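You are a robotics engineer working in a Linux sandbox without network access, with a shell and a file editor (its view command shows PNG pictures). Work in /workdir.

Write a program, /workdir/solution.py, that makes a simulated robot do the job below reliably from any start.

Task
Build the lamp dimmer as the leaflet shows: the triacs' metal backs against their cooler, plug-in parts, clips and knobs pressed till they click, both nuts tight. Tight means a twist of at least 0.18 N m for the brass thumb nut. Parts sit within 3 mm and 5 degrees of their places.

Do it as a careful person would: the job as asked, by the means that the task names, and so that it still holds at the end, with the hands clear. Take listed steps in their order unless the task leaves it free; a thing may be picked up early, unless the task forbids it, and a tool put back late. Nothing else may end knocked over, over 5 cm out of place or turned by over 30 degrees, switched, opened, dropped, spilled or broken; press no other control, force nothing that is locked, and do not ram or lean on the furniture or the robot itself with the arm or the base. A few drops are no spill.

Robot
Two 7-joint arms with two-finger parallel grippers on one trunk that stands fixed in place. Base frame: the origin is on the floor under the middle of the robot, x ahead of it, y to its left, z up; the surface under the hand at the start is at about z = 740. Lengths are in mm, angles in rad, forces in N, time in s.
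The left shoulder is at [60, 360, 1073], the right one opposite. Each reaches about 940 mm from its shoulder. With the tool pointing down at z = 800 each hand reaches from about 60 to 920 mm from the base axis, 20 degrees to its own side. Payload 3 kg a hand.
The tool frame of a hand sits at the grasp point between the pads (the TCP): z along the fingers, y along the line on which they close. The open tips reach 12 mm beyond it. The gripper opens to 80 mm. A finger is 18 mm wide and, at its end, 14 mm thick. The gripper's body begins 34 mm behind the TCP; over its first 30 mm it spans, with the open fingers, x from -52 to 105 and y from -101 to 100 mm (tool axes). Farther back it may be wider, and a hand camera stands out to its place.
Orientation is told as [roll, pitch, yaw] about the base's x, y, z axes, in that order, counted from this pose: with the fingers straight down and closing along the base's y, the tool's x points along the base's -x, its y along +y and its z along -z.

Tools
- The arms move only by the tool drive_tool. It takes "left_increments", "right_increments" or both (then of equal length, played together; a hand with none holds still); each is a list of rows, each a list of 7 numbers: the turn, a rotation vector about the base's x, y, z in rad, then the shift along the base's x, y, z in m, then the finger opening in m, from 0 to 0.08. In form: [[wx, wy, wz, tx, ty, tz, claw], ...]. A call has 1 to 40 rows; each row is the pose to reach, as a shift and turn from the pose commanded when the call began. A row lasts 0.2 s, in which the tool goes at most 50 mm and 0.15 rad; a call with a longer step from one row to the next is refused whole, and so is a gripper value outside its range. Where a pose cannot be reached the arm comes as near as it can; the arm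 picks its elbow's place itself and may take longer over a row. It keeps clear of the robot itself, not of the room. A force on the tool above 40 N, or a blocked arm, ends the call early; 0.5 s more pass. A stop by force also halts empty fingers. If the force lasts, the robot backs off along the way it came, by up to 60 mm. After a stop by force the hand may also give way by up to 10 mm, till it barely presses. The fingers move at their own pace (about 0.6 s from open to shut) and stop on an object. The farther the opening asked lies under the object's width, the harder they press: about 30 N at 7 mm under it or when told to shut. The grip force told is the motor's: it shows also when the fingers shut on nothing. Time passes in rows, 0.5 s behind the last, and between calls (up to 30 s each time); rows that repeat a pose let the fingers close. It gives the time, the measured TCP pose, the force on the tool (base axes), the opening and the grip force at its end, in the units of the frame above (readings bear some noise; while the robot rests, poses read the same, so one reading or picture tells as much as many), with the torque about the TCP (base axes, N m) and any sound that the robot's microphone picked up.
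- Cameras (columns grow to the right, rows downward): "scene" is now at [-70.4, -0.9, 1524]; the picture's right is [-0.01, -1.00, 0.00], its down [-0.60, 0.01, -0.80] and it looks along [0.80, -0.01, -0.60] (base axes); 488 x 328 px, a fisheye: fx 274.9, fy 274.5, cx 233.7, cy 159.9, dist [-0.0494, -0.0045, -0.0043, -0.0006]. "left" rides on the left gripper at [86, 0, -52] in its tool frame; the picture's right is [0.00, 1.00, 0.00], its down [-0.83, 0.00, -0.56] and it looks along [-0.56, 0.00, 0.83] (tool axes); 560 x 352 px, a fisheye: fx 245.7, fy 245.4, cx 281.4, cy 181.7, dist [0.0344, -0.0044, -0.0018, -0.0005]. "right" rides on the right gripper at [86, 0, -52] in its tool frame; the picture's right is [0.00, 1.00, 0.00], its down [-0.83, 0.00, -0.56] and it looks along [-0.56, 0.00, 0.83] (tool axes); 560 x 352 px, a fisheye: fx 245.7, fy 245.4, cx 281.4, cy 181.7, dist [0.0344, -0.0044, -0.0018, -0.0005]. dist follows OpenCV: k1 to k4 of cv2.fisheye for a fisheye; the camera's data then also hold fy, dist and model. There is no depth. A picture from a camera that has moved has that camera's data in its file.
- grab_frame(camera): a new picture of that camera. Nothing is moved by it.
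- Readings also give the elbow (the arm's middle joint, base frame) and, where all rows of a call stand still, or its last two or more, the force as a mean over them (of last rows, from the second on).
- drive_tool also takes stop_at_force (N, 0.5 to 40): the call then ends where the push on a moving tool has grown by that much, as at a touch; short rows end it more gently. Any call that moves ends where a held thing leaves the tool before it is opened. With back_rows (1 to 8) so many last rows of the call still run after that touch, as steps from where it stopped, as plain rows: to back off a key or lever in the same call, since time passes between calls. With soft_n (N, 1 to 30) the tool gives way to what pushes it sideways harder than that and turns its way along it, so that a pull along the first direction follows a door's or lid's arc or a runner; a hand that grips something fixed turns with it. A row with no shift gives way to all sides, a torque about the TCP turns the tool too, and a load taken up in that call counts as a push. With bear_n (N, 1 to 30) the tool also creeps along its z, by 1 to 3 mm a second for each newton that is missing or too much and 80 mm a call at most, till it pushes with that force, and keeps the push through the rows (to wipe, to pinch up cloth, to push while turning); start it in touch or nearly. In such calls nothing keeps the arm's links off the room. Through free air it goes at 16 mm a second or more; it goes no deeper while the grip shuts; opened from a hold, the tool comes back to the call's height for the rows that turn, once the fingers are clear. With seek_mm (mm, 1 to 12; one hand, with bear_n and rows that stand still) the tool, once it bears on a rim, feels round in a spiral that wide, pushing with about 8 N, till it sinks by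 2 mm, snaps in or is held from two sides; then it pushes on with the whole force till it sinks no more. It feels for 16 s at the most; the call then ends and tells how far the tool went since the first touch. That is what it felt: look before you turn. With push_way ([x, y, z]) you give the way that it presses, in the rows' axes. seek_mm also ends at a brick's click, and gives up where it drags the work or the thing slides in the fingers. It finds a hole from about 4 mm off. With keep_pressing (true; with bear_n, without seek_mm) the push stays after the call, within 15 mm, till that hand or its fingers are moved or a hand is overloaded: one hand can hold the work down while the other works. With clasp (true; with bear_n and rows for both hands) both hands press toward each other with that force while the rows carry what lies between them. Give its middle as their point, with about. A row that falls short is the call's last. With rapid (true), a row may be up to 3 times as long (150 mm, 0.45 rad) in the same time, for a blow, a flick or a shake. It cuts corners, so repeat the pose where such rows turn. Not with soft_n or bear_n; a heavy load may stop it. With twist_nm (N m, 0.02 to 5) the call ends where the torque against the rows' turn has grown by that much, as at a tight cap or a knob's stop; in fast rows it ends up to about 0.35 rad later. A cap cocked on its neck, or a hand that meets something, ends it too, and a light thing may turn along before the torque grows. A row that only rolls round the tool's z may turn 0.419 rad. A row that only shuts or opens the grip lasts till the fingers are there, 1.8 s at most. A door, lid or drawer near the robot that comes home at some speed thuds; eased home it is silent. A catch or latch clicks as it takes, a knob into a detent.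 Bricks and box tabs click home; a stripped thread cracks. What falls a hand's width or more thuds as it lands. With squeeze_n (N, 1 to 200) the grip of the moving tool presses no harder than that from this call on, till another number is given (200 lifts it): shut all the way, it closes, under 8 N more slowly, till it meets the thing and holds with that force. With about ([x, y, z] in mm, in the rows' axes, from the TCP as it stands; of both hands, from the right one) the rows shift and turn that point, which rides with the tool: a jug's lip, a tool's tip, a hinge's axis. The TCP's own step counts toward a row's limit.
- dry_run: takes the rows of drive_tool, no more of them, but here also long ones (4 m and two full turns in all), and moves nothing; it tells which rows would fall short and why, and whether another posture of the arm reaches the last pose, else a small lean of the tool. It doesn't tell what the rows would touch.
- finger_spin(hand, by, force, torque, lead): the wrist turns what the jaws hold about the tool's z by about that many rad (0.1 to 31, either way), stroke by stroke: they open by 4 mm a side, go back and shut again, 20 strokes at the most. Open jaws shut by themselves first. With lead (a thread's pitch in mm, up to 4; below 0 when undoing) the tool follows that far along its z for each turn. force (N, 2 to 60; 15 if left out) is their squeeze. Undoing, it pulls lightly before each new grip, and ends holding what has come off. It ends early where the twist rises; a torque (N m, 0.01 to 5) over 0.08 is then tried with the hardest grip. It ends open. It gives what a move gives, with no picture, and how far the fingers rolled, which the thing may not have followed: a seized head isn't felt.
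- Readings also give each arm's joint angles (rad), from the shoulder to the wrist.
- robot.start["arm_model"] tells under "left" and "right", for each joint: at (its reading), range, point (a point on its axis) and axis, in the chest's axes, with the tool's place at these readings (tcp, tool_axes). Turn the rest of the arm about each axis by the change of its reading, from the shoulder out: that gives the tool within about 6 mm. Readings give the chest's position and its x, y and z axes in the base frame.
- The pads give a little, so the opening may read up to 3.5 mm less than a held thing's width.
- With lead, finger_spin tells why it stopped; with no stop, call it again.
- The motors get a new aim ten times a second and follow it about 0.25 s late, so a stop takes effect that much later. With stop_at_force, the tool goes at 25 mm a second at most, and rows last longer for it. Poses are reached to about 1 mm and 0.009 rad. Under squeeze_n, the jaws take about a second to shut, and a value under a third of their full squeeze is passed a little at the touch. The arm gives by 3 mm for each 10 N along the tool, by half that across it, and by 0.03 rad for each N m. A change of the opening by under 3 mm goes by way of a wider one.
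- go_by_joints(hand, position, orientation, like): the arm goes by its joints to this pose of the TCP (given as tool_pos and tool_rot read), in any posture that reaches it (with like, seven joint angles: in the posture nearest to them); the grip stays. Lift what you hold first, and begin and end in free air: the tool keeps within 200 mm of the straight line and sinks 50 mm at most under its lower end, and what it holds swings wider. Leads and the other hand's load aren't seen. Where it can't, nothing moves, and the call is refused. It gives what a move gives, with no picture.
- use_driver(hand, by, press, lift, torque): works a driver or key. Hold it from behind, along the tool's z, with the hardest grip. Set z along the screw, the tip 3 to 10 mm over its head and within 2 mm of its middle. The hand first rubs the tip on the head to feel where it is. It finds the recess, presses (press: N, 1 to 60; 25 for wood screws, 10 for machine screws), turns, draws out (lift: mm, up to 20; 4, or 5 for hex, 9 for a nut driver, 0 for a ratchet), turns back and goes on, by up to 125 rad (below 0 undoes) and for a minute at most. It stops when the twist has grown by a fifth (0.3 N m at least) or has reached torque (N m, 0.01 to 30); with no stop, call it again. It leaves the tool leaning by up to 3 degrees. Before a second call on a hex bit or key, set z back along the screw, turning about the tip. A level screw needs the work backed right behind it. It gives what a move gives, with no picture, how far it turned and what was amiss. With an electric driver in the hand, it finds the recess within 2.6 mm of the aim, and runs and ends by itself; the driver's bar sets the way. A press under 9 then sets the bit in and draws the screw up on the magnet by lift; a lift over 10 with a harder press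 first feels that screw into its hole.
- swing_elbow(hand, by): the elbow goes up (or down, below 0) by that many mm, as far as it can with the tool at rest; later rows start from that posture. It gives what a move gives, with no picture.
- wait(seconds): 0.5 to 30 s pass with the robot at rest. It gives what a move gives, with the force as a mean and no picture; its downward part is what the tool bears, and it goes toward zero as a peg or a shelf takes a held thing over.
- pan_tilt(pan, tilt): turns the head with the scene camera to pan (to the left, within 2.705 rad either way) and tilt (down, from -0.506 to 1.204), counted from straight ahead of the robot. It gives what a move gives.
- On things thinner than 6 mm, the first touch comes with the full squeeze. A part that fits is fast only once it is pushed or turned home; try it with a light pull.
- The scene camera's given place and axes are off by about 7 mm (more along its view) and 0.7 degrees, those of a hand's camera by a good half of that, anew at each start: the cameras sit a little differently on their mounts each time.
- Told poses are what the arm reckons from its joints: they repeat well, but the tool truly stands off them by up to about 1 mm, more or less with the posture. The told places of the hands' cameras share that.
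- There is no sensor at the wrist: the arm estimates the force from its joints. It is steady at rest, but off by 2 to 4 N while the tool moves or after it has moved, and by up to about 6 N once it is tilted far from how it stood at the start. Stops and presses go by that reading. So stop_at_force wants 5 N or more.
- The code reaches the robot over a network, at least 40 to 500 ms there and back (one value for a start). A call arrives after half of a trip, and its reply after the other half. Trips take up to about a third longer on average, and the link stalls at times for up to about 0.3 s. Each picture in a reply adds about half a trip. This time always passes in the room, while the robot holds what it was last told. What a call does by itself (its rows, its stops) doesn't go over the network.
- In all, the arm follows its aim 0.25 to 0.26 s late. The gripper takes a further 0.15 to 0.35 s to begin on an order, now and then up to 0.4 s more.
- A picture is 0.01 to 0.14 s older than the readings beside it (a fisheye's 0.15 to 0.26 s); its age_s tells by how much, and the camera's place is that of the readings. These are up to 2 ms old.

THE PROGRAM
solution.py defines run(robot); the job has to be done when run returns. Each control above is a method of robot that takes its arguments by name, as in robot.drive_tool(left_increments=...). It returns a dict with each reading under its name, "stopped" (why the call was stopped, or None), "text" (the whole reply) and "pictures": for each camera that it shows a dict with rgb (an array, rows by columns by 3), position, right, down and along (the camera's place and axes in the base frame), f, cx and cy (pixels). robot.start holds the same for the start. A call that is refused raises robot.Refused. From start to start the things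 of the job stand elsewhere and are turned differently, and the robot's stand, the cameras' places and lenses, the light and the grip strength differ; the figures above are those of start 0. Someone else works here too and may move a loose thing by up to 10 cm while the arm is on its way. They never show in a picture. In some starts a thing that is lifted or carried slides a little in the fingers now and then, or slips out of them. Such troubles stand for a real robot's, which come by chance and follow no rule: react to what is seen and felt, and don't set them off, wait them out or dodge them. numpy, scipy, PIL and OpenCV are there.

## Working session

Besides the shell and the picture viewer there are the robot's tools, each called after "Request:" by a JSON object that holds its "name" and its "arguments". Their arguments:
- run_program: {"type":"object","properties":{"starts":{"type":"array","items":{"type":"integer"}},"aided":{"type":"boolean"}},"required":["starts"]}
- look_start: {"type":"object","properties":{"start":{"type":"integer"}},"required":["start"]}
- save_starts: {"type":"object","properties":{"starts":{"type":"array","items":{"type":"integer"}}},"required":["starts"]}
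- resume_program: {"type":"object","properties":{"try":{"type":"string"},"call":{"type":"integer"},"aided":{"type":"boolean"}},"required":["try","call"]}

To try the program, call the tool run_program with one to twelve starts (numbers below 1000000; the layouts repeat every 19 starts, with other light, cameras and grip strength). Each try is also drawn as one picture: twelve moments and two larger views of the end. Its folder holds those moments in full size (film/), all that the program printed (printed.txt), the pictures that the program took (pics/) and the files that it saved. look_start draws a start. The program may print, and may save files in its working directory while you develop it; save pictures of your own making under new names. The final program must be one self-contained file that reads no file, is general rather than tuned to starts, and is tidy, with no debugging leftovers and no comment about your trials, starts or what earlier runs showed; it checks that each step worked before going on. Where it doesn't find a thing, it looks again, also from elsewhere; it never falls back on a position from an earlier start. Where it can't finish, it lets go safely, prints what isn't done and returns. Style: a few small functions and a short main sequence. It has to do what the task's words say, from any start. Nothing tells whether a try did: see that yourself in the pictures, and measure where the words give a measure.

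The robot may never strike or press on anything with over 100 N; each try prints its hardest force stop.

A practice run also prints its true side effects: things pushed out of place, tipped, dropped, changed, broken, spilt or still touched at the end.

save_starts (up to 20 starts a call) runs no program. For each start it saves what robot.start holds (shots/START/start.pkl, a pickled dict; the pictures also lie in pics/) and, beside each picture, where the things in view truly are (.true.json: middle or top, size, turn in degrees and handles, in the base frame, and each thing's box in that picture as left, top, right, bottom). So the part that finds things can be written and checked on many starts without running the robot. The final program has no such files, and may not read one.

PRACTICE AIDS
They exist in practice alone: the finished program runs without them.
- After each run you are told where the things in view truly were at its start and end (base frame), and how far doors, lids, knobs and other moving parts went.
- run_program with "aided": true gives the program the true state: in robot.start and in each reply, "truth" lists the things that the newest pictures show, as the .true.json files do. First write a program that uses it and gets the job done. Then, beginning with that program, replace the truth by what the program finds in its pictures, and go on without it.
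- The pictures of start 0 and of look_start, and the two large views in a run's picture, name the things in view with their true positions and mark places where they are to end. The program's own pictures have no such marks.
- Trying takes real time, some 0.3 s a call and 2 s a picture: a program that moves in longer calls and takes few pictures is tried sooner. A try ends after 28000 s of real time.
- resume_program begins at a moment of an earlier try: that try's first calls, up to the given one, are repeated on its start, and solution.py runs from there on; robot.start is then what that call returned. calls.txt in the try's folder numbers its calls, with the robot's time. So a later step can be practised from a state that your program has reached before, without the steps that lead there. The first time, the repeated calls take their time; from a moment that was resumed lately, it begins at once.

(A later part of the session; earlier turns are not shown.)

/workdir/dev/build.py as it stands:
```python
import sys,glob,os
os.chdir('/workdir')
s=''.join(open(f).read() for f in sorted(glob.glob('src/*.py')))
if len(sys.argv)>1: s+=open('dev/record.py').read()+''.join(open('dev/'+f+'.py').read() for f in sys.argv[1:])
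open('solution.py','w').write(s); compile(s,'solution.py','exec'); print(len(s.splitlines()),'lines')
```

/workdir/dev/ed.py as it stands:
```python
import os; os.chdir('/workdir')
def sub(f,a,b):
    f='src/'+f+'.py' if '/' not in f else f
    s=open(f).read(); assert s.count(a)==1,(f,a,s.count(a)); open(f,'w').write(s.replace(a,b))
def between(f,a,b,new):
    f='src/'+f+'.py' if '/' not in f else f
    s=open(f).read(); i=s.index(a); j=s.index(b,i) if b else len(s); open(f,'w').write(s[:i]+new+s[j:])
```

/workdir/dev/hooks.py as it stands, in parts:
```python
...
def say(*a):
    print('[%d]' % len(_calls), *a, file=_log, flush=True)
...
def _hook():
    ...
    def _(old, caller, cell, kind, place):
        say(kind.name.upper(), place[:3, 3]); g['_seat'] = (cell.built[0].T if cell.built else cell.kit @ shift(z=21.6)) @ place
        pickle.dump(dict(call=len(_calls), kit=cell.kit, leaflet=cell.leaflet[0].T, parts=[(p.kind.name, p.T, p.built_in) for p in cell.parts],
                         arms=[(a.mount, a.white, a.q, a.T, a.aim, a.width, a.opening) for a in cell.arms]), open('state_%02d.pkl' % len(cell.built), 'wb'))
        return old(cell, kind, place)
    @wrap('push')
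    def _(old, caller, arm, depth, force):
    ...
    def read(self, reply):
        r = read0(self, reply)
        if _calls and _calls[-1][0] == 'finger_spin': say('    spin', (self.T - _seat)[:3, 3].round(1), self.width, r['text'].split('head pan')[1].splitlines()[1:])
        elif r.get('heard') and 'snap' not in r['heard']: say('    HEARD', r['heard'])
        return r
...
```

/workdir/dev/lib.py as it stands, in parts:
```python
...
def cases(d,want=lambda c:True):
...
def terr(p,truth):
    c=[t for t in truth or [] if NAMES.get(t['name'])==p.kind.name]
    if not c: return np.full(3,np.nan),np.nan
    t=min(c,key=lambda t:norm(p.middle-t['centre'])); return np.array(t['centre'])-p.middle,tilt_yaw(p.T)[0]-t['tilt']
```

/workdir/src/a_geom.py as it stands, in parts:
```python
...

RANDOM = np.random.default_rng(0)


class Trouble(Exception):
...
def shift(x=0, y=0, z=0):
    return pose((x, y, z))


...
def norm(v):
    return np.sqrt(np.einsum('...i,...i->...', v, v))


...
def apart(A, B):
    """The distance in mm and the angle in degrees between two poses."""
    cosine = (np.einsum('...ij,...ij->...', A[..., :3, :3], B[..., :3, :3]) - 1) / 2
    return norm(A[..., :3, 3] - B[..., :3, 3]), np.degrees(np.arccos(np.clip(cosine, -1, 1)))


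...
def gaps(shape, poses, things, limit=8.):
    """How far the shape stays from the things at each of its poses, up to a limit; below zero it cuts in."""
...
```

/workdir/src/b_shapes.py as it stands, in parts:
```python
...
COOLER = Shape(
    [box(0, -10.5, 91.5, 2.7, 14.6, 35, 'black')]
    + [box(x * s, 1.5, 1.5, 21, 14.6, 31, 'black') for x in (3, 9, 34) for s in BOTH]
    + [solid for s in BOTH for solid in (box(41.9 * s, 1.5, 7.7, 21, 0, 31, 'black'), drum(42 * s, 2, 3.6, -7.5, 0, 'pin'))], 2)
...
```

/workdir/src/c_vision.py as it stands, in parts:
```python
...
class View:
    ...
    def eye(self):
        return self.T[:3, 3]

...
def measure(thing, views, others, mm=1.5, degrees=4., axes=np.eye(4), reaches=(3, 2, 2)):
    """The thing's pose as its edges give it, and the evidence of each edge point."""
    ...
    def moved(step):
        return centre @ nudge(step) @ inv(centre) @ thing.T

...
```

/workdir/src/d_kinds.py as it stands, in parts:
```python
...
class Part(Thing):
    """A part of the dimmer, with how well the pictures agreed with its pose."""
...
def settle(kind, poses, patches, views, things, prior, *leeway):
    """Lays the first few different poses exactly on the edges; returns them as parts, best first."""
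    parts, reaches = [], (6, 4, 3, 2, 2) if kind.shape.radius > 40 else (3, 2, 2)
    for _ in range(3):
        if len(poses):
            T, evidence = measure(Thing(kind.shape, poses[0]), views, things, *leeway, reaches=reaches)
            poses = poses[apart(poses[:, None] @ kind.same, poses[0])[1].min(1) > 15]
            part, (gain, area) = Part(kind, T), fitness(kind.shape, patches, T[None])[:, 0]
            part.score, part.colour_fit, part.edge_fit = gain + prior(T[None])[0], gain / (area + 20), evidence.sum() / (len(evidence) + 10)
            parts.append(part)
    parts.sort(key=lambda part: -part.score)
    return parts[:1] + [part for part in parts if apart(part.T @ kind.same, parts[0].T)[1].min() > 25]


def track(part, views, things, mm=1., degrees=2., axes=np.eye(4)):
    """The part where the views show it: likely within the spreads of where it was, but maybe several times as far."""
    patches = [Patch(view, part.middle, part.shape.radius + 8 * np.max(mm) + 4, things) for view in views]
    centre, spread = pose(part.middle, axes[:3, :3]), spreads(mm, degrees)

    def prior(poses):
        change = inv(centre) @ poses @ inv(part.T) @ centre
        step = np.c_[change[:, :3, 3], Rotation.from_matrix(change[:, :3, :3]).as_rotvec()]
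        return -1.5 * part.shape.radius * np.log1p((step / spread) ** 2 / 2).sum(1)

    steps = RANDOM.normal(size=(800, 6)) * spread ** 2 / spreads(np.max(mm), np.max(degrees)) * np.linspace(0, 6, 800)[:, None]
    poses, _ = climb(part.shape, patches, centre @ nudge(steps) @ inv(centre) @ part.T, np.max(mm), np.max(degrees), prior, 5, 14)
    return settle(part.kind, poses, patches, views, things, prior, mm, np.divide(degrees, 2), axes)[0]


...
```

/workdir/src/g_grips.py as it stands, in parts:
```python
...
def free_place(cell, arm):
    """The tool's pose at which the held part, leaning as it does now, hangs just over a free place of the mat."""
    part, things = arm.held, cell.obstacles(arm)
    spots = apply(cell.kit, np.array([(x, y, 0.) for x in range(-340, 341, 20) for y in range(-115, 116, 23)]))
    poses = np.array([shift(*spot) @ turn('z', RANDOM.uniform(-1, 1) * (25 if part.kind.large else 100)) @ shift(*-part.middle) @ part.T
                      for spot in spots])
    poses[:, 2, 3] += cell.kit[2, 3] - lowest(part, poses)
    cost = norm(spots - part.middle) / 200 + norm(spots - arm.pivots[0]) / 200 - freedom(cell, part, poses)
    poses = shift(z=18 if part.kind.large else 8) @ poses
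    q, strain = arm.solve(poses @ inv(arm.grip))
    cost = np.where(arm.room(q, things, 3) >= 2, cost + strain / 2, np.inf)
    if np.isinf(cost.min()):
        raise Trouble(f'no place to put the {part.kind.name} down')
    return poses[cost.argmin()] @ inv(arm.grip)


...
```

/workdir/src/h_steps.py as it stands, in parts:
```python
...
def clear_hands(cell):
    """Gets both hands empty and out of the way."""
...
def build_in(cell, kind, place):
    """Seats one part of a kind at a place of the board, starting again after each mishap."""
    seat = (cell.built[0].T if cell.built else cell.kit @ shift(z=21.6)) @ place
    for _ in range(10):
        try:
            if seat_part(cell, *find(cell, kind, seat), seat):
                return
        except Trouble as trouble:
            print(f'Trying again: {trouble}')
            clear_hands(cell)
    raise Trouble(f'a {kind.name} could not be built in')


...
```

```bash
cd /workdir; export OMP_NUM_THREADS=1 OPENBLAS_NUM_THREADS=1; cat > /tmp/t1.py <<'E'
exec(open('/workdir/dev/lib.py').read())
for d in ('rep/012_3','rep/012_12'):
  for c in cases(d,lambda c:c['what']=='track'):
    p=c['part']; a=c['args'] or (1.,2.,np.eye(4)); out=[]
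    for reaches in ((6,4,3,2,2),(14,10,7,5,3,2,2)):
        t=time.time()
        T,e=measure(p,c['views'],c['things'],a[0],np.divide(a[1],2),a[2],reaches)
        q=Part(p.kind,T); out.append('%.2f n%d mv %.1f/%.1f err %s %.1f t%.1f'%(e.sum()/(len(e)+10),len(e),norm(q.middle-p.middle),apart(T,p.T)[1],*terr(q,c['truth']),time.time()-t))
    print(c['n'],c['caller'],' | '.join(out))
E
python3 /tmp/t1.py
```

```text
2 grasp 0.67 n361 mv 0.8/0.1 err [ 0.31 -0.04  0.24] 0.1 t0.0 | 0.67 n361 mv 0.8/0.1 err [ 0.31 -0.04  0.24] 0.1 t0.0
3 grasp 0.64 n361 mv 0.5/0.3 err [0.19 0.22 0.32] 0.1 t0.0 | 0.64 n361 mv 0.5/0.3 err [0.2  0.23 0.32] 0.1 t0.0
4 in_hand 0.64 n271 mv 0.6/0.2 err [ 0.2  -0.47  0.7 ] 0.1 t0.0 | 0.64 n271 mv 0.6/0.2 err [ 0.2  -0.47  0.7 ] 0.1 t0.0
6 grasp 0.68 n368 mv 0.7/0.2 err [-0.35 -0.49  1.29] 0.1 t0.0 | 0.68 n368 mv 0.7/0.2 err [-0.35 -0.49  1.29] 0.1 t0.0
7 grasp 0.65 n349 mv 0.4/0.1 err [-0.13 -0.71  0.9 ] -0.0 t0.0 | 0.65 n349 mv 0.4/0.1 err [-0.13 -0.71  0.9 ] -0.0 t0.0
8 in_hand 0.62 n279 mv 0.6/0.1 err [ 0.27 -0.32  0.24] 0.2 t0.0 | 0.62 n279 mv 0.6/0.1 err [ 0.27 -0.32  0.24] 0.2 t0.0
10 grasp 0.68 n353 mv 0.9/0.5 err [-0.42 -0.89 -0.33] -0.1 t0.0 | 0.68 n353 mv 0.9/0.5 err [-0.42 -0.89 -0.33] -0.1 t0.0
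11 grasp 0.64 n326 mv 0.6/0.3 err [ 0.11 -0.44  0.24] -0.1 t0.0 | 0.64 n326 mv 0.6/0.3 err [ 0.11 -0.44  0.24] -0.1 t0.0
13 grasp 0.68 n367 mv 0.6/0.3 err [-0.14 -0.62  0.44] 0.0 t0.0 | 0.68 n367 mv 0.6/0.3 err [-0.14 -0.62  0.44] 0.0 t0.0
14 grasp 0.63 n349 mv 0.3/0.1 err [-0.13 -0.45  0.26] 0.0 t0.0 | 0.63 n349 mv 0.3/0.1 err [-0.13 -0.45  0.26] 0.0 t0.0
15 in_hand 0.64 n285 mv 0.7/0.3 err [ 0.55 -0.45  0.77] -0.5 t0.0 | 0.64 n285 mv 0.7/0.3 err [ 0.55 -0.45  0.77] -0.5 t0.0
17 grasp 0.65 n403 mv 0.9/0.1 err [ 0.1  -0.69  0.28] 0.4 t0.0 | 0.65 n403 mv 0.9/0.1 err [ 0.1  -0.69  0.28] 0.4 t0.0
18 grasp 0.59 n315 mv 0.4/0.2 err [ 0.11 -0.62  0.61] 0.4 t0.0 | 0.59 n315 mv 0.4/0.2 err [ 0.11 -0.62  0.61] 0.4 t0.0
19 in_hand 0.59 n251 mv 0.3/0.5 err [ 0.31 -0.8   0.32] -0.4 t0.0 | 0.59 n251 mv 0.3/0.5 err [ 0.3  -0.79  0.31] -0.4 t0.0
21 grasp 0.66 n377 mv 0.5/0.2 err [ 0.38 -0.63  0.85] -0.1 t0.0 | 0.66 n377 mv 0.5/0.2 err [ 0.38 -0.63  0.85] -0.1 t0.0
23 grasp 0.65 n351 mv 0.4/0.1 err [ 0.45 -0.58  0.81] -0.1 t0.0 | 0.65 n351 mv 0.4/0.1 err [ 0.45 -0.58  0.82] -0.1 t0.0
24 grasp 0.65 n326 mv 0.5/0.1 err [ 0.65 -0.7   0.82] -0.1 t0.0 | 0.65 n326 mv 0.5/0.1 err [ 0.65 -0.69  0.82] -0.1 t0.0
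26 grasp 0.67 n367 mv 0.3/0.1 err [ 0.27 -0.24  0.76] 0.0 t0.0 | 0.67 n367 mv 0.3/0.2 err [ 0.28 -0.24  0.76] 0.0 t0.0
27 grasp 0.63 n347 mv 0.5/0.2 err [ 0.57 -0.36  0.89] 0.0 t0.0 | 0.63 n347 mv 0.5/0.2 err [ 0.57 -0.36  0.89] 0.0 t0.0
28 in_hand 0.64 n282 mv 0.2/0.3 err [-0.54 -0.18  0.44] 0.4 t0.0 | 0.64 n282 mv 0.2/0.3 err [-0.54 -0.18  0.44] 0.4 t0.0
30 grasp 0.68 n362 mv 0.9/0.3 err [ 0.3  -0.24  0.27] -0.5 t0.0 | 0.68 n362 mv 0.9/0.3 err [ 0.3  -0.24  0.27] -0.5 t0.0
31 grasp 0.65 n341 mv 0.2/0.1 err [ 0.52 -0.23  0.49] -0.5 t0.0 | 0.65 n341 mv 0.2/0.1 err [ 0.52 -0.23  0.49] -0.5 t0.0
32 in_hand 0.64 n282 mv 0.9/0.3 err [ 0.52 -0.45  1.22] 0.3 t0.0 | 0.64 n282 mv 0.9/0.3 err [ 0.53 -0.45  1.22] 0.3 t0.0
34 grasp 0.68 n364 mv 0.7/0.2 err [-0.37 -0.01  0.75] 0.5 t0.0 | 0.68 n364 mv 0.7/0.2 err [-0.37 -0.01  0.75] 0.5 t0.0
35 grasp 0.64 n347 mv 0.6/0.3 err [-0.35  0.07  0.95] 0.5 t0.0 | 0.64 n347 mv 0.6/0.3 err [-0.35  0.07  0.96] 0.5 t0.0
2 grasp 0.74 n406 mv 1.2/0.3 err [-0.41  0.57  0.09] -0.5 t0.0 | 0.74 n406 mv 1.2/0.3 err [-0.41  0.57  0.09] -0.5 t0.0
3 grasp 0.73 n314 mv 1.3/0.2 err [-0.63  0.73 -0.05] -0.4 t0.0 | 0.73 n314 mv 1.3/0.2 err [-0.63  0.73 -0.05] -0.4 t0.0
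4 in_hand 0.63 n262 mv 0.9/0.3 err [ 0.36 -1.61 -0.26] 0.4 t0.0 | 0.63 n262 mv 0.9/0.3 err [ 0.36 -1.61 -0.26] 0.4 t0.0
6 grasp 0.67 n345 mv 0.9/0.3 err [ 0.48 -0.94  0.66] 0.0 t0.0 | 0.67 n345 mv 0.9/0.3 err [ 0.48 -0.94  0.66] 0.0 t0.0
7 grasp 0.61 n336 mv 0.7/0.6 err [ 0.18 -0.97  0.17] -0.0 t0.0 | 0.61 n336 mv 0.7/0.6 err [ 0.18 -0.97  0.17] -0.0 t0.0
8 in_hand 0.63 n261 mv 0.6/0.3 err [ 0.29 -1.34  0.15] 0.3 t0.0 | 0.62 n261 mv 0.6/0.3 err [ 0.28 -1.33  0.15] 0.3 t0.0
10 grasp 0.62 n368 mv 0.8/0.4 err [-0.16 -0.87  0.53] 0.3 t0.0 | 0.62 n368 mv 0.8/0.4 err [-0.17 -0.87  0.53] 0.3 t0.0
12 grasp 0.62 n348 mv 0.7/0.2 err [-0.36 -1.1   0.55] 0.4 t0.0 | 0.62 n348 mv 0.7/0.2 err [-0.36 -1.1   0.55] 0.4 t0.0
13 grasp 0.62 n333 mv 0.4/0.3 err [-0.24 -1.03  0.87] 0.3 t0.0 | 0.62 n333 mv 0.4/0.3 err [-0.24 -1.03  0.87] 0.3 t0.0
14 in_hand 0.61 n255 mv 0.8/0.2 err [ 0.53 -1.23 -0.03] 0.1 t0.0 | 0.61 n255 mv 0.8/0.2 err [ 0.53 -1.23 -0.03] 0.1 t0.0
17 grasp 0.76 n363 mv 0.3/0.3 err [0.75 0.28 0.34] 0.2 t0.0 | 0.76 n363 mv 0.3/0.3 err [0.75 0.28 0.34] 0.2 t0.0
18 grasp 0.77 n342 mv 0.3/0.2 err [0.6  0.38 0.4 ] 0.2 t0.0 | 0.77 n342 mv 0.3/0.2 err [0.61 0.38 0.4 ] 0.2 t0.0
19 in_hand 0.68 n309 mv 0.8/0.6 err [ 0.01 -0.31 -0.19] 0.6 t0.0 | 0.68 n309 mv 0.8/0.6 err [ 0.01 -0.31 -0.19] 0.6 t0.0
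21 grasp 0.78 n362 mv 0.5/0.2 err [-0.14  0.23  0.71] 0.2 t0.0 | 0.78 n362 mv 0.5/0.2 err [-0.14  0.23  0.71] 0.2 t0.0
22 grasp 0.78 n343 mv 0.3/0.1 err [-0.33  0.23  0.79] 0.2 t0.0 | 0.78 n343 mv 0.3/0.1 err [-0.33  0.23  0.79] 0.2 t0.0
23 in_hand 0.67 n331 mv 4.2/0.3 err [ 0.51 -0.88 -0.93] 0.0 t0.0 | 0.67 n331 mv 4.2/0.3 err [ 0.52 -0.89 -0.93] 0.0 t0.0
25 grasp 0.59 n328 mv 0.6/0.3 err [-0.17 -0.58  0.66] -0.5 t0.0 | 0.59 n328 mv 0.6/0.3 err [-0.17 -0.58  0.66] -0.5 t0.0
26 grasp 0.58 n284 mv 0.7/0.4 err [-0.3  -0.71  0.56] -0.6 t0.0 | 0.58 n284 mv 0.7/0.4 err [-0.3  -0.72  0.56] -0.6 t0.0
28 grasp 0.59 n328 mv 0.9/0.3 err [-0.45 -0.67  0.52] -0.4 t0.0 | 0.59 n328 mv 0.9/0.3 err [-0.45 -0.67  0.52] -0.4 t0.0
29 grasp 0.56 n288 mv 1.0/0.1 err [-0.42 -0.7   0.83] -0.6 t0.0 | 0.56 n288 mv 1.0/0.1 err [-0.42 -0.7   0.84] -0.6 t0.0
31 grasp 0.71 n362 mv 0.9/0.2 err [-0.04 -0.24  0.17] 0.2 t0.0 | 0.71 n362 mv 0.9/0.2 err [-0.04 -0.24  0.17] 0.2 t0.0
32 grasp 0.69 n349 mv 0.3/0.3 err [-0.04 -0.42 -0.24] 0.2 t0.0 | 0.69 n349 mv 0.3/0.3 err [-0.04 -0.42 -0.24] 0.2 t0.0
33 in_hand 0.67 n322 mv 0.3/0.3 err [-0.15 -0.65 -0.18] 0.0 t0.0 | 0.67 n322 mv 0.3/0.3 err [-0.15 -0.65 -0.18] 0.0 t0.0
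35 grasp 0.66 n365 mv 0.7/0.3 err [-0.59 -0.53  0.3 ] 0.5 t0.0 | 0.66 n365 mv 0.7/0.3 err [-0.59 -0.53  0.3 ] 0.5 t0.0
36 grasp 0.66 n347 mv 0.7/0.3 err [-0.43 -0.45  0.2 ] 0.5 t0.0 | 0.66 n347 mv 0.7/0.3 err [-0.43 -0.45  0.2 ] 0.5 t0.0
37 in_hand 0.68 n317 mv 0.5/0.7 err [ 0.35 -0.9   0.05] -0.4 t0.0 | 0.68 n317 mv 0.5/0.7 err [ 0.35 -0.9   0.05] -0.4 t0.0
```

```bash
cd /workdir; export OMP_NUM_THREADS=1 OPENBLAS_NUM_THREADS=1; cat > /tmp/e.py <<'E'
exec(open('/workdir/dev/ed.py').read())
sub('d_kinds',"parts, reaches = [], (6, 4, 3, 2, 2) if kind.shape.radius > 40 else (3, 2, 2)",
    "parts, reaches = [], (14, 10, 7, 5, 3, 2, 2) if kind.large else (6, 4, 3, 2, 2) if kind.shape is COOLER else (3, 2, 2)")
sub('d_kinds',"""    steps = RANDOM.normal(size=(800, 6))""","""    same = settle(part.kind, part.T[None], patches, views, things, prior, mm, np.divide(degrees, 2), axes)[0]
    if part.kind.large:
        return same
    steps = RANDOM.normal(size=(800, 6))""")
sub('d_kinds',"""    return settle(part.kind, poses, patches, views, things, prior, mm, np.divide(degrees, 2), axes)[0]
""","""    moved = settle(part.kind, poses, patches, views, things, prior, mm, np.divide(degrees, 2), axes)[0]
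    return moved if moved.score > same.score and moved.edge_fit > .8 * same.edge_fit else same
""")
sub('d_kinds',"parts.sort(key=lambda part: -part.score)","parts.sort(key=lambda part: -part.score * (part.edge_fit if kind.large else 1))")
sub('h_steps',"for _ in range(10):\n        try:\n            if seat_part","for _ in range(ATTEMPTS):\n        try:\n            if seat_part")
sub('a_geom',"RANDOM = np.random.default_rng(0)\n","RANDOM = np.random.default_rng(0)\nATTEMPTS = 10\n")
sub('dev/hooks.py',"        return old(cell, kind, place)\n","""        try: old(cell, kind, place)
        except Trouble as e:
            say('GIVING UP', e); print('GAVE UP', kind.name)
            if kind.name == 'board': raise
            clear_hands(cell)
""")
sub('dev/hooks.py',"_hook()\n","_hook()\nATTEMPTS = 4\n")
sub('g_grips',"""    poses = shift(z=18 if part.kind.large else 8) @ poses
    q, strain""","""    cost += 3 * (gaps(part.shape, shift(z=2) @ poses, things, 1) < 0)
    poses = shift(z=18 if part.kind.large else 8) @ poses
    q, strain""")
E
python3 /tmp/e.py; python3 dev/build.py hooks
```

```text
1858 lines
```

Request:
{"name": "run_program", "arguments": {"starts": [3,12,0,7,9,16], "aided": true}}

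```text
start 3: the program ran to its end; ended at 1808 s after 1064 calls; force stops 1, the hardest at 40 N; side effects: none; picture: runs/013_start3/film.png
truly, at the start (base frame, mm): dimmer board middle [653.0, -254.0, 795.0], turned 36.0 degrees; triac cooler middle [501.0, -240.0, 771.0], turned -90.0 degrees; dimmer cover middle [644.0, 398.0, 794.0], turned 119.0 degrees; power triac middle [440.0, -95.0, 766.0], turned -90.0 degrees; power triac middle [440.0, -140.0, 766.0], turned -90.0 degrees; spring clip middle [518.0, -70.0, 761.0], turned 111.0 degrees; spring clip middle [520.0, -142.0, 761.0], turned -81.0 degrees; ring choke middle [459.0, 150.0, 755.0], turned -4.0 degrees; ring choke middle [405.0, 43.0, 754.0], turned -5.0 degrees; mains capacitor middle [431.0, 363.0, 757.0], turned 172.0 degrees; mains capacitor middle [371.0, 109.0, 745.0], turned 179.0 degrees; plug-in fuse middle [422.0, 156.0, 753.0], turned 170.0 degrees; brass thumb nut middle [393.0, -263.0, 749.0], turned -42.0 degrees; brass thumb nut middle [463.0, -325.0, 749.0], turned 158.0 degrees; dimmer knob middle [612.0, 217.0, 756.0], turned -150.0 degrees; dimmer knob middle [503.0, 285.0, 756.0], turned -90.0 degrees
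truly, at the end (base frame, mm): dimmer board middle [555.0, 65.0, 805.0], turned -90.0 degrees; triac cooler middle [596.0, 65.0, 784.0], turned -90.0 degrees; dimmer cover middle [555.0, 64.0, 806.0], turned -90.0 degrees; power triac middle [581.0, 88.0, 788.0], turned -90.0 degrees; power triac middle [692.0, 5.0, 750.0], turned -98.0 degrees; spring clip middle [583.0, 43.0, 805.0], turned 90.0 degrees; spring clip middle [583.0, 87.0, 805.0], turned -90.0 degrees; ring choke middle [552.0, 7.0, 790.0], turned -90.0 degrees; ring choke middle [551.0, 123.0, 791.0], turned 90.0 degrees; mains capacitor middle [431.0, 364.0, 757.0], turned 173.0 degrees; mains capacitor middle [544.0, 86.0, 785.0], turned -90.0 degrees; plug-in fuse middle [512.0, 65.0, 784.0], turned 90.0 degrees; brass thumb nut middle [393.0, -263.0, 749.0], turned -42.0 degrees; brass thumb nut middle [463.0, -325.0, 749.0], turned 158.0 degrees; dimmer knob middle [512.0, 105.0, 838.0], turned -7.0 degrees; dimmer knob middle [512.0, 25.0, 838.0], turned -151.0 degrees
Trying again: the right arm cannot go there: it found no way there; nothing moved
GAVE UP triac
Trying again: the clip does not sit in the fingers as it did
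Trying again: the right arm cannot go there: it found no way there; nothing moved
Trying again: the fuse does not sit in the fingers as it did
Trying again: no place to look from
Trying again: no clear way for the right arm
Trying again: the right arm cannot go there: it found no way there; nothing moved
Trying again: the right arm cannot go there: it found no way there; nothing moved
Trying again: the right arm cannot go there: it found no way there; nothing moved
GAVE UP capacitor
Trying again: no clear way for the left arm
Trying again: no clear way for the left arm
Trying again: no clear way for the left arm
Trying again: no clear way for the left arm
GAVE UP nut
Trying again: no clear way for the left arm
Trying again: no clear way for the left arm
Trying again: no clear way for the left arm
Trying again: no clear way for the left arm
GAVE UP nut
Trying again: no clear way for the right arm
cpu 170 s, 298 MB

start 12: the program ran to its end; ended at 3979 s after 1911 calls; force stops 0; side effects: none; picture: runs/013_start12/film.png
truly, at the start (base frame, mm): dimmer board middle [761.0, -344.0, 791.0], turned 102.0 degrees; triac cooler middle [651.0, -290.0, 771.0], turned -90.0 degrees; dimmer cover middle [780.0, 270.0, 794.0], turned 100.0 degrees; power triac middle [590.0, -145.0, 766.0], turned -90.0 degrees; power triac middle [590.0, -190.0, 766.0], turned -90.0 degrees; spring clip middle [697.0, -171.0, 761.0], turned 134.0 degrees; spring clip middle [664.0, -194.0, 761.0], turned 148.0 degrees; ring choke middle [550.0, 130.0, 752.0], turned 0.0 degrees; ring choke middle [591.0, 407.0, 759.0], turned -22.0 degrees; mains capacitor middle [644.0, 380.0, 753.0], turned -114.0 degrees; mains capacitor middle [673.0, 303.0, 753.0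], turned -87.0 degrees; plug-in fuse middle [533.0, 92.0, 745.0], turned 9.0 degrees; brass thumb nut middle [546.0, -252.0, 749.0], turned 42.0 degrees; brass thumb nut middle [527.0, -349.0, 747.0], turned -129.0 degrees; dimmer knob middle [634.0, 162.0, 756.0], turned -155.0 degrees; dimmer knob middle [630.0, 283.0, 756.0], turned -78.0 degrees
truly, at the end (base frame, mm): dimmer board middle [719.0, -71.0, 810.0], turned -79.0 degrees; triac cooler middle [761.0, -62.0, 792.0], turned -80.0 degrees; dimmer cover middle [720.0, -70.0, 811.0], turned -79.0 degrees; power triac middle [742.0, -44.0, 795.0], turned -79.0 degrees; spring clip middle [742.0, -44.0, 812.0], turned 100.0 degrees; spring clip middle [750.0, -87.0, 812.0], turned 97.0 degrees; ring choke middle [706.0, -14.0, 794.0], turned 101.0 degrees; ring choke middle [727.0, -128.0, 794.0], turned -79.0 degrees; mains capacitor middle [714.0, -93.0, 789.0], turned -80.0 degrees; mains capacitor middle [706.0, -52.0, 789.0], turned -79.0 degrees; plug-in fuse middle [679.0, -79.0, 786.0], turned -79.0 degrees; brass thumb nut middle [702.0, 13.0, 839.0], turned 157.0 degrees; dimmer knob middle [662.0, 55.0, 756.0], turned -128.0 degrees; dimmer knob middle [656.0, 55.0, 773.0], turned 4.0 degrees
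Trying again: the right arm cannot go there: it found no way there; nothing moved
Trying again: the right arm cannot go there: it found no way there; nothing moved
Trying again: the fuse does not sit in the fingers as it did
Trying again: the fuse is not where it was
Trying again: the fuse does not sit in the fingers as it did
Trying again: the right arm cannot go there: it found no way there; nothing moved
Trying again: no place to look from
Trying again: the left arm cannot go there: it found no way there; nothing moved
Trying again: the left arm cannot go there: it found no way there; nothing moved
Trying again: the nut does not get tight
Trying again: the nut was not carried on: stopped in row 6 (right hand): the held thing left the tool; the commanded pose is now the measured one
Trying again: the nut was not carried on: stopped in row 6 (right hand): the held thing left the tool; the commanded pose is now the measured one
GAVE UP nut
Trying again: the knob did not stay in its seat
Trying again: the knob did not stay in its seat
Trying again: no knob is to be seen
Trying again: no knob is to be seen
GAVE UP knob
Trying again: no knob is to be seen
Trying again: no knob is to be seen
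Trying again: no knob is to be seen
Trying again: no knob is to be seen
GAVE UP knob
cpu 283 s, 365 MB

start 0: the program ran to its end; ended at 477 s after 314 calls; force stops 0; side effects: dim sink is still touched; picture: runs/013_start0/film.png
truly, at the start (base frame, mm): dimmer board middle [826.0, -248.0, 795.0], turned -62.0 degrees; triac cooler middle [663.0, -258.0, 760.0], turned 5.0 degrees; dimmer cover middle [842.0, 322.0, 794.0], turned 176.0 degrees; power triac middle [590.0, -145.0, 766.0], turned -90.0 degrees; power triac middle [590.0, -190.0, 766.0], turned -90.0 degrees; spring clip middle [625.0, -113.0, 761.0], turned 64.0 degrees; spring clip middle [672.0, -184.0, 761.0], turned -136.0 degrees; ring choke middle [810.0, -66.0, 755.0], turned -47.0 degrees; ring choke middle [558.0, 356.0, 755.0], turned -94.0 degrees; mains capacitor middle [566.0, 306.0, 753.0], turned 152.0 degrees; mains capacitor middle [597.0, 107.0, 753.0], turned -104.0 degrees; plug-in fuse middle [604.0, 380.0, 753.0], turned -115.0 degrees; brass thumb nut middle [566.0, -258.0, 755.0], turned -106.0 degrees; brass thumb nut middle [574.0, -375.0, 749.0], turned 111.0 degrees; dimmer knob middle [653.0, 175.0, 756.0], turned -90.0 degrees; dimmer knob middle [621.0, 260.0, 756.0], turned -13.0 degrees
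truly, at the end (base frame, mm): dimmer board middle [706.0, 14.0, 805.0], turned -90.0 degrees; triac cooler middle [590.0, 14.0, 888.0], turned -180.0 degrees; dimmer cover middle [842.0, 322.0, 794.0], turned 176.0 degrees; power triac middle [732.0, 36.0, 789.0], turned -89.0 degrees; power triac middle [732.0, -8.0, 789.0], turned -92.0 degrees; spring clip middle [625.0, -113.0, 761.0], turned 64.0 degrees; spring clip middle [672.0, -184.0, 761.0], turned -136.0 degrees; ring choke middle [814.0, -69.0, 755.0], turned -32.0 degrees; ring choke middle [558.0, 356.0, 755.0], turned -94.0 degrees; mains capacitor middle [566.0, 306.0, 753.0], turned 152.0 degrees; mains capacitor middle [597.0, 107.0, 753.0], turned -104.0 degrees; plug-in fuse middle [604.0, 380.0, 753.0], turned -115.0 degrees; brass thumb nut middle [566.0, -258.0, 755.0], turned -106.0 degrees; brass thumb nut middle [574.0, -375.0, 749.0], turned 111.0 degrees; dimmer knob middle [653.0, 175.0, 756.0], turned -90.0 degrees; dimmer knob middle [621.0, 260.0, 756.0], turned -13.0 degrees
Trying again: the board was not carried on: stopped in row 6 (right hand): the held thing left the tool; the commanded pose is now the measured one
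Trying again: the right arm was stopped: stopped (right hand): the held thing left the tool; the commanded pose is now the measured one
Trying again: the left arm cannot go there: it found no way there; nothing moved
GAVE UP cooler
Not done: the left arm cannot go there: it found no way there; nothing moved
cpu 72 s, 341 MB

start 7: the program ran to its end; ended at 1644 s after 986 calls; force stops 0; side effects: dim capacitor1 is still touched; picture: runs/013_start7/film.png
truly, at the start (base frame, mm): dimmer board middle [863.0, -246.0, 791.0], turned -9.0 degrees; triac cooler middle [679.0, -199.0, 760.0], turned 108.0 degrees; dimmer cover middle [818.0, 328.0, 794.0], turned 179.0 degrees; power triac middle [590.0, -95.0, 766.0], turned -90.0 degrees; power triac middle [590.0, -140.0, 766.0], turned -90.0 degrees; spring clip middle [617.0, -87.0, 761.0], turned -90.0 degrees; spring clip middle [650.0, -140.0, 763.0], turned -90.0 degrees; ring choke middle [701.0, 437.0, 755.0], turned -90.0 degrees; ring choke middle [529.0, 106.0, 747.0], turned 57.0 degrees; mains capacitor middle [824.0, 219.0, 753.0], turned -96.0 degrees; mains capacitor middle [548.0, 254.0, 751.0], turned 148.0 degrees; plug-in fuse middle [548.0, 429.0, 750.0], turned 20.0 degrees; brass thumb nut middle [520.0, -273.0, 747.0], turned 74.0 degrees; brass thumb nut middle [659.0, -380.0, 747.0], turned 56.0 degrees; dimmer knob middle [749.0, 216.0, 756.0], turned 131.0 degrees; dimmer knob middle [648.0, 240.0, 756.0], turned 125.0 degrees
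truly, at the end (base frame, mm): dimmer board middle [704.0, 65.0, 805.0], turned -90.0 degrees; triac cooler middle [746.0, 65.0, 784.0], turned -90.0 degrees; dimmer cover middle [818.0, 328.0, 794.0], turned 179.0 degrees; power triac middle [731.0, 87.0, 789.0], turned -91.0 degrees; power triac middle [730.0, 42.0, 789.0], turned -91.0 degrees; spring clip middle [733.0, 87.0, 805.0], turned -93.0 degrees; spring clip middle [732.0, 43.0, 805.0], turned 91.0 degrees; ring choke middle [700.0, 7.0, 790.0], turned -90.0 degrees; ring choke middle [701.0, 123.0, 790.0], turned 90.0 degrees; mains capacitor middle [589.0, 65.0, 958.0], turned -1.0 degrees; mains capacitor middle [547.0, 254.0, 750.0], turned 150.0 degrees; plug-in fuse middle [573.0, -32.0, 753.0], turned 80.0 degrees; brass thumb nut middle [520.0, -273.0, 747.0], turned 74.0 degrees; brass thumb nut middle [659.0, -380.0, 747.0], turned 56.0 degrees; dimmer knob middle [749.0, 216.0, 756.0], turned 131.0 degrees; dimmer knob middle [648.0, 240.0, 756.0], turned 125.0 degrees
Trying again: the clip does not sit in the fingers as it did
Trying again: the clip does not sit in the fingers as it did
Trying again: the right arm cannot go there: it found no way there; nothing moved
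Trying again: the left arm cannot go there: it found no way there; nothing moved
Trying again: the left arm cannot go there: it found no way there; nothing moved
Trying again: the left arm cannot go there: it found no way there; nothing moved
Trying again: the fuse does not sit in the fingers as it did
Trying again: the right arm cannot go there: it found no way there; nothing moved
GAVE UP fuse
Trying again: the left arm cannot go there: it found no way there; nothing moved
Trying again: no place to look from
Trying again: the right arm cannot go there: it found no way there; nothing moved
GAVE UP capacitor
Not done: no place to put the capacitor down
cpu 170 s, 300 MB

start 9: the program ran to its end; ended at 2279 s after 1154 calls; force stops 1, the hardest at 40 N; side effects: none; picture: runs/013_start9/film.png
truly, at the start (base frame, mm): dimmer board middle [765.0, -329.0, 792.0], turned -169.0 degrees; triac cooler middle [573.0, -262.0, 760.0], turned -113.0 degrees; dimmer cover middle [717.0, 351.0, 794.0], turned 109.0 degrees; power triac middle [540.0, -145.0, 766.0], turned -90.0 degrees; power triac middle [540.0, -190.0, 766.0], turned -90.0 degrees; spring clip middle [573.0, -123.0, 761.0], turned 162.0 degrees; spring clip middle [600.0, -190.0, 763.0], turned -90.0 degrees; ring choke middle [553.0, 349.0, 769.0], turned -94.0 degrees; ring choke middle [755.0, 81.0, 755.0], turned -11.0 degrees; mains capacitor middle [568.0, 426.0, 745.0], turned 82.0 degrees; mains capacitor middle [504.0, 272.0, 753.0], turned 38.0 degrees; plug-in fuse middle [529.0, 428.0, 745.0], turned 159.0 degrees; brass thumb nut middle [506.0, -246.0, 755.0], turned 9.0 degrees; brass thumb nut middle [499.0, -398.0, 747.0], turned 130.0 degrees; dimmer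 knob middle [608.0, 162.0, 756.0], turned 31.0 degrees; dimmer knob middle [571.0, 261.0, 756.0], turned -72.0 degrees
truly, at the end (base frame, mm): dimmer board middle [654.0, 15.0, 805.0], turned -90.0 degrees; triac cooler middle [696.0, 15.0, 784.0], turned -90.0 degrees; dimmer cover middle [654.0, 14.0, 806.0], turned -90.0 degrees; power triac middle [680.0, 37.0, 789.0], turned -90.0 degrees; power triac middle [680.0, -7.0, 789.0], turned -90.0 degrees; spring clip middle [682.0, 37.0, 805.0], turned -90.0 degrees; spring clip middle [682.0, -7.0, 805.0], turned -88.0 degrees; ring choke middle [651.0, 73.0, 790.0], turned -90.0 degrees; ring choke middle [650.0, -43.0, 791.0], turned -90.0 degrees; mains capacitor middle [643.0, -5.0, 785.0], turned 90.0 degrees; mains capacitor middle [643.0, 36.0, 785.0], turned 90.0 degrees; plug-in fuse middle [611.0, 15.0, 784.0], turned -90.0 degrees; brass thumb nut middle [654.0, 100.0, 834.0], turned -5.0 degrees; brass thumb nut middle [654.0, -70.0, 834.0], turned -175.0 degrees; dimmer knob middle [612.0, 55.0, 838.0], turned 17.0 degrees; dimmer knob middle [611.0, -25.0, 838.0], turned 28.0 degrees
Trying again: the choke was not carried on: stopped in row 6 (left hand): the held thing left the tool; the commanded pose is now the measured one
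Trying again: the fuse does not sit in the fingers as it did
Trying again: the right arm cannot go there: it found no way there; nothing moved
Trying again: the nut does not get tight
Trying again: the nut was not carried on: stopped in row 5 (left hand): the held thing left the tool; the commanded pose is now the measured one
Trying again: the nut does not go in
Trying again: the nut does not go in
GAVE UP nut
Trying again: the nut does not get tight
Trying again: the nut was not carried on: stopped in row 4 (right hand): the held thing left the tool; the commanded pose is now the measured one
Trying again: the nut was not carried on: stopped in row 4 (right hand): the held thing left the tool; the commanded pose is now the measured one
Trying again: the nut was not carried on: stopped in row 4 (left hand): the held thing left the tool; the commanded pose is now the measured one
GAVE UP nut
cpu 140 s, 346 MB

start 16: the program ran to its end; ended at 2168 s after 1178 calls; force stops 0; side effects: none; picture: runs/013_start16/film.png
truly, at the start (base frame, mm): dimmer board middle [706.0, -326.0, 795.0], turned 76.0 degrees; triac cooler middle [531.0, -401.0, 760.0], turned -82.0 degrees; dimmer cover middle [675.0, 282.0, 794.0], turned -73.0 degrees; power triac middle [490.0, -195.0, 766.0], turned -90.0 degrees; power triac middle [490.0, -240.0, 766.0], turned -90.0 degrees; spring clip middle [599.0, -186.0, 761.0], turned 38.0 degrees; spring clip middle [580.0, -281.0, 761.0], turned 154.0 degrees; ring choke middle [547.0, 180.0, 761.0], turned 75.0 degrees; ring choke middle [762.0, 9.0, 759.0], turned -38.0 degrees; mains capacitor middle [473.0, 267.0, 753.0], turned -155.0 degrees; mains capacitor middle [543.0, 305.0, 753.0], turned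 -21.0 degrees; plug-in fuse middle [477.0, 36.0, 753.0], turned 111.0 degrees; brass thumb nut middle [427.0, -306.0, 747.0], turned -124.0 degrees; brass thumb nut middle [458.0, -366.0, 755.0], turned 73.0 degrees; dimmer knob middle [543.0, 137.0, 756.0], turned -25.0 degrees; dimmer knob middle [552.0, 225.0, 756.0], turned -8.0 degrees
truly, at the end (base frame, mm): dimmer board middle [606.0, -36.0, 805.0], turned -90.0 degrees; triac cooler middle [647.0, -36.0, 784.0], turned -90.0 degrees; dimmer cover middle [605.0, -37.0, 806.0], turned -90.0 degrees; power triac middle [631.0, -14.0, 789.0], turned -90.0 degrees; power triac middle [632.0, -58.0, 788.0], turned -90.0 degrees; spring clip middle [634.0, -14.0, 805.0], turned 90.0 degrees; spring clip middle [634.0, -58.0, 805.0], turned 91.0 degrees; ring choke middle [602.0, -94.0, 790.0], turned 90.0 degrees; ring choke middle [602.0, 22.0, 790.0], turned 90.0 degrees; mains capacitor middle [594.0, -15.0, 785.0], turned 90.0 degrees; mains capacitor middle [605.0, -315.0, 753.0], turned -92.0 degrees; plug-in fuse middle [563.0, -37.0, 784.0], turned -90.0 degrees; brass thumb nut middle [606.0, 49.0, 834.0], turned -122.0 degrees; brass thumb nut middle [606.0, -121.0, 834.0], turned 66.0 degrees; dimmer knob middle [562.0, 4.0, 838.0], turned 178.0 degrees; dimmer knob middle [563.0, -76.0, 838.0], turned -117.0 degrees
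Trying again: the right arm was stopped: stopped (right hand): the held thing left the tool; the commanded pose is now the measured one
Trying again: the left arm cannot go there: it found no way there; nothing moved
Trying again: the right arm cannot go there: it found no way there; nothing moved
Trying again: the fuse does not sit in the fingers as it did
Trying again: the right arm cannot go there: it found no way there; nothing moved
Trying again: no place to look from
Trying again: no place to look from
Trying again: the right arm cannot go there: it found no way there; nothing moved
Trying again: no place to look from
Trying again: the right arm cannot go there: it found no way there; nothing moved
GAVE UP capacitor
cpu 159 s, 317 MB
```

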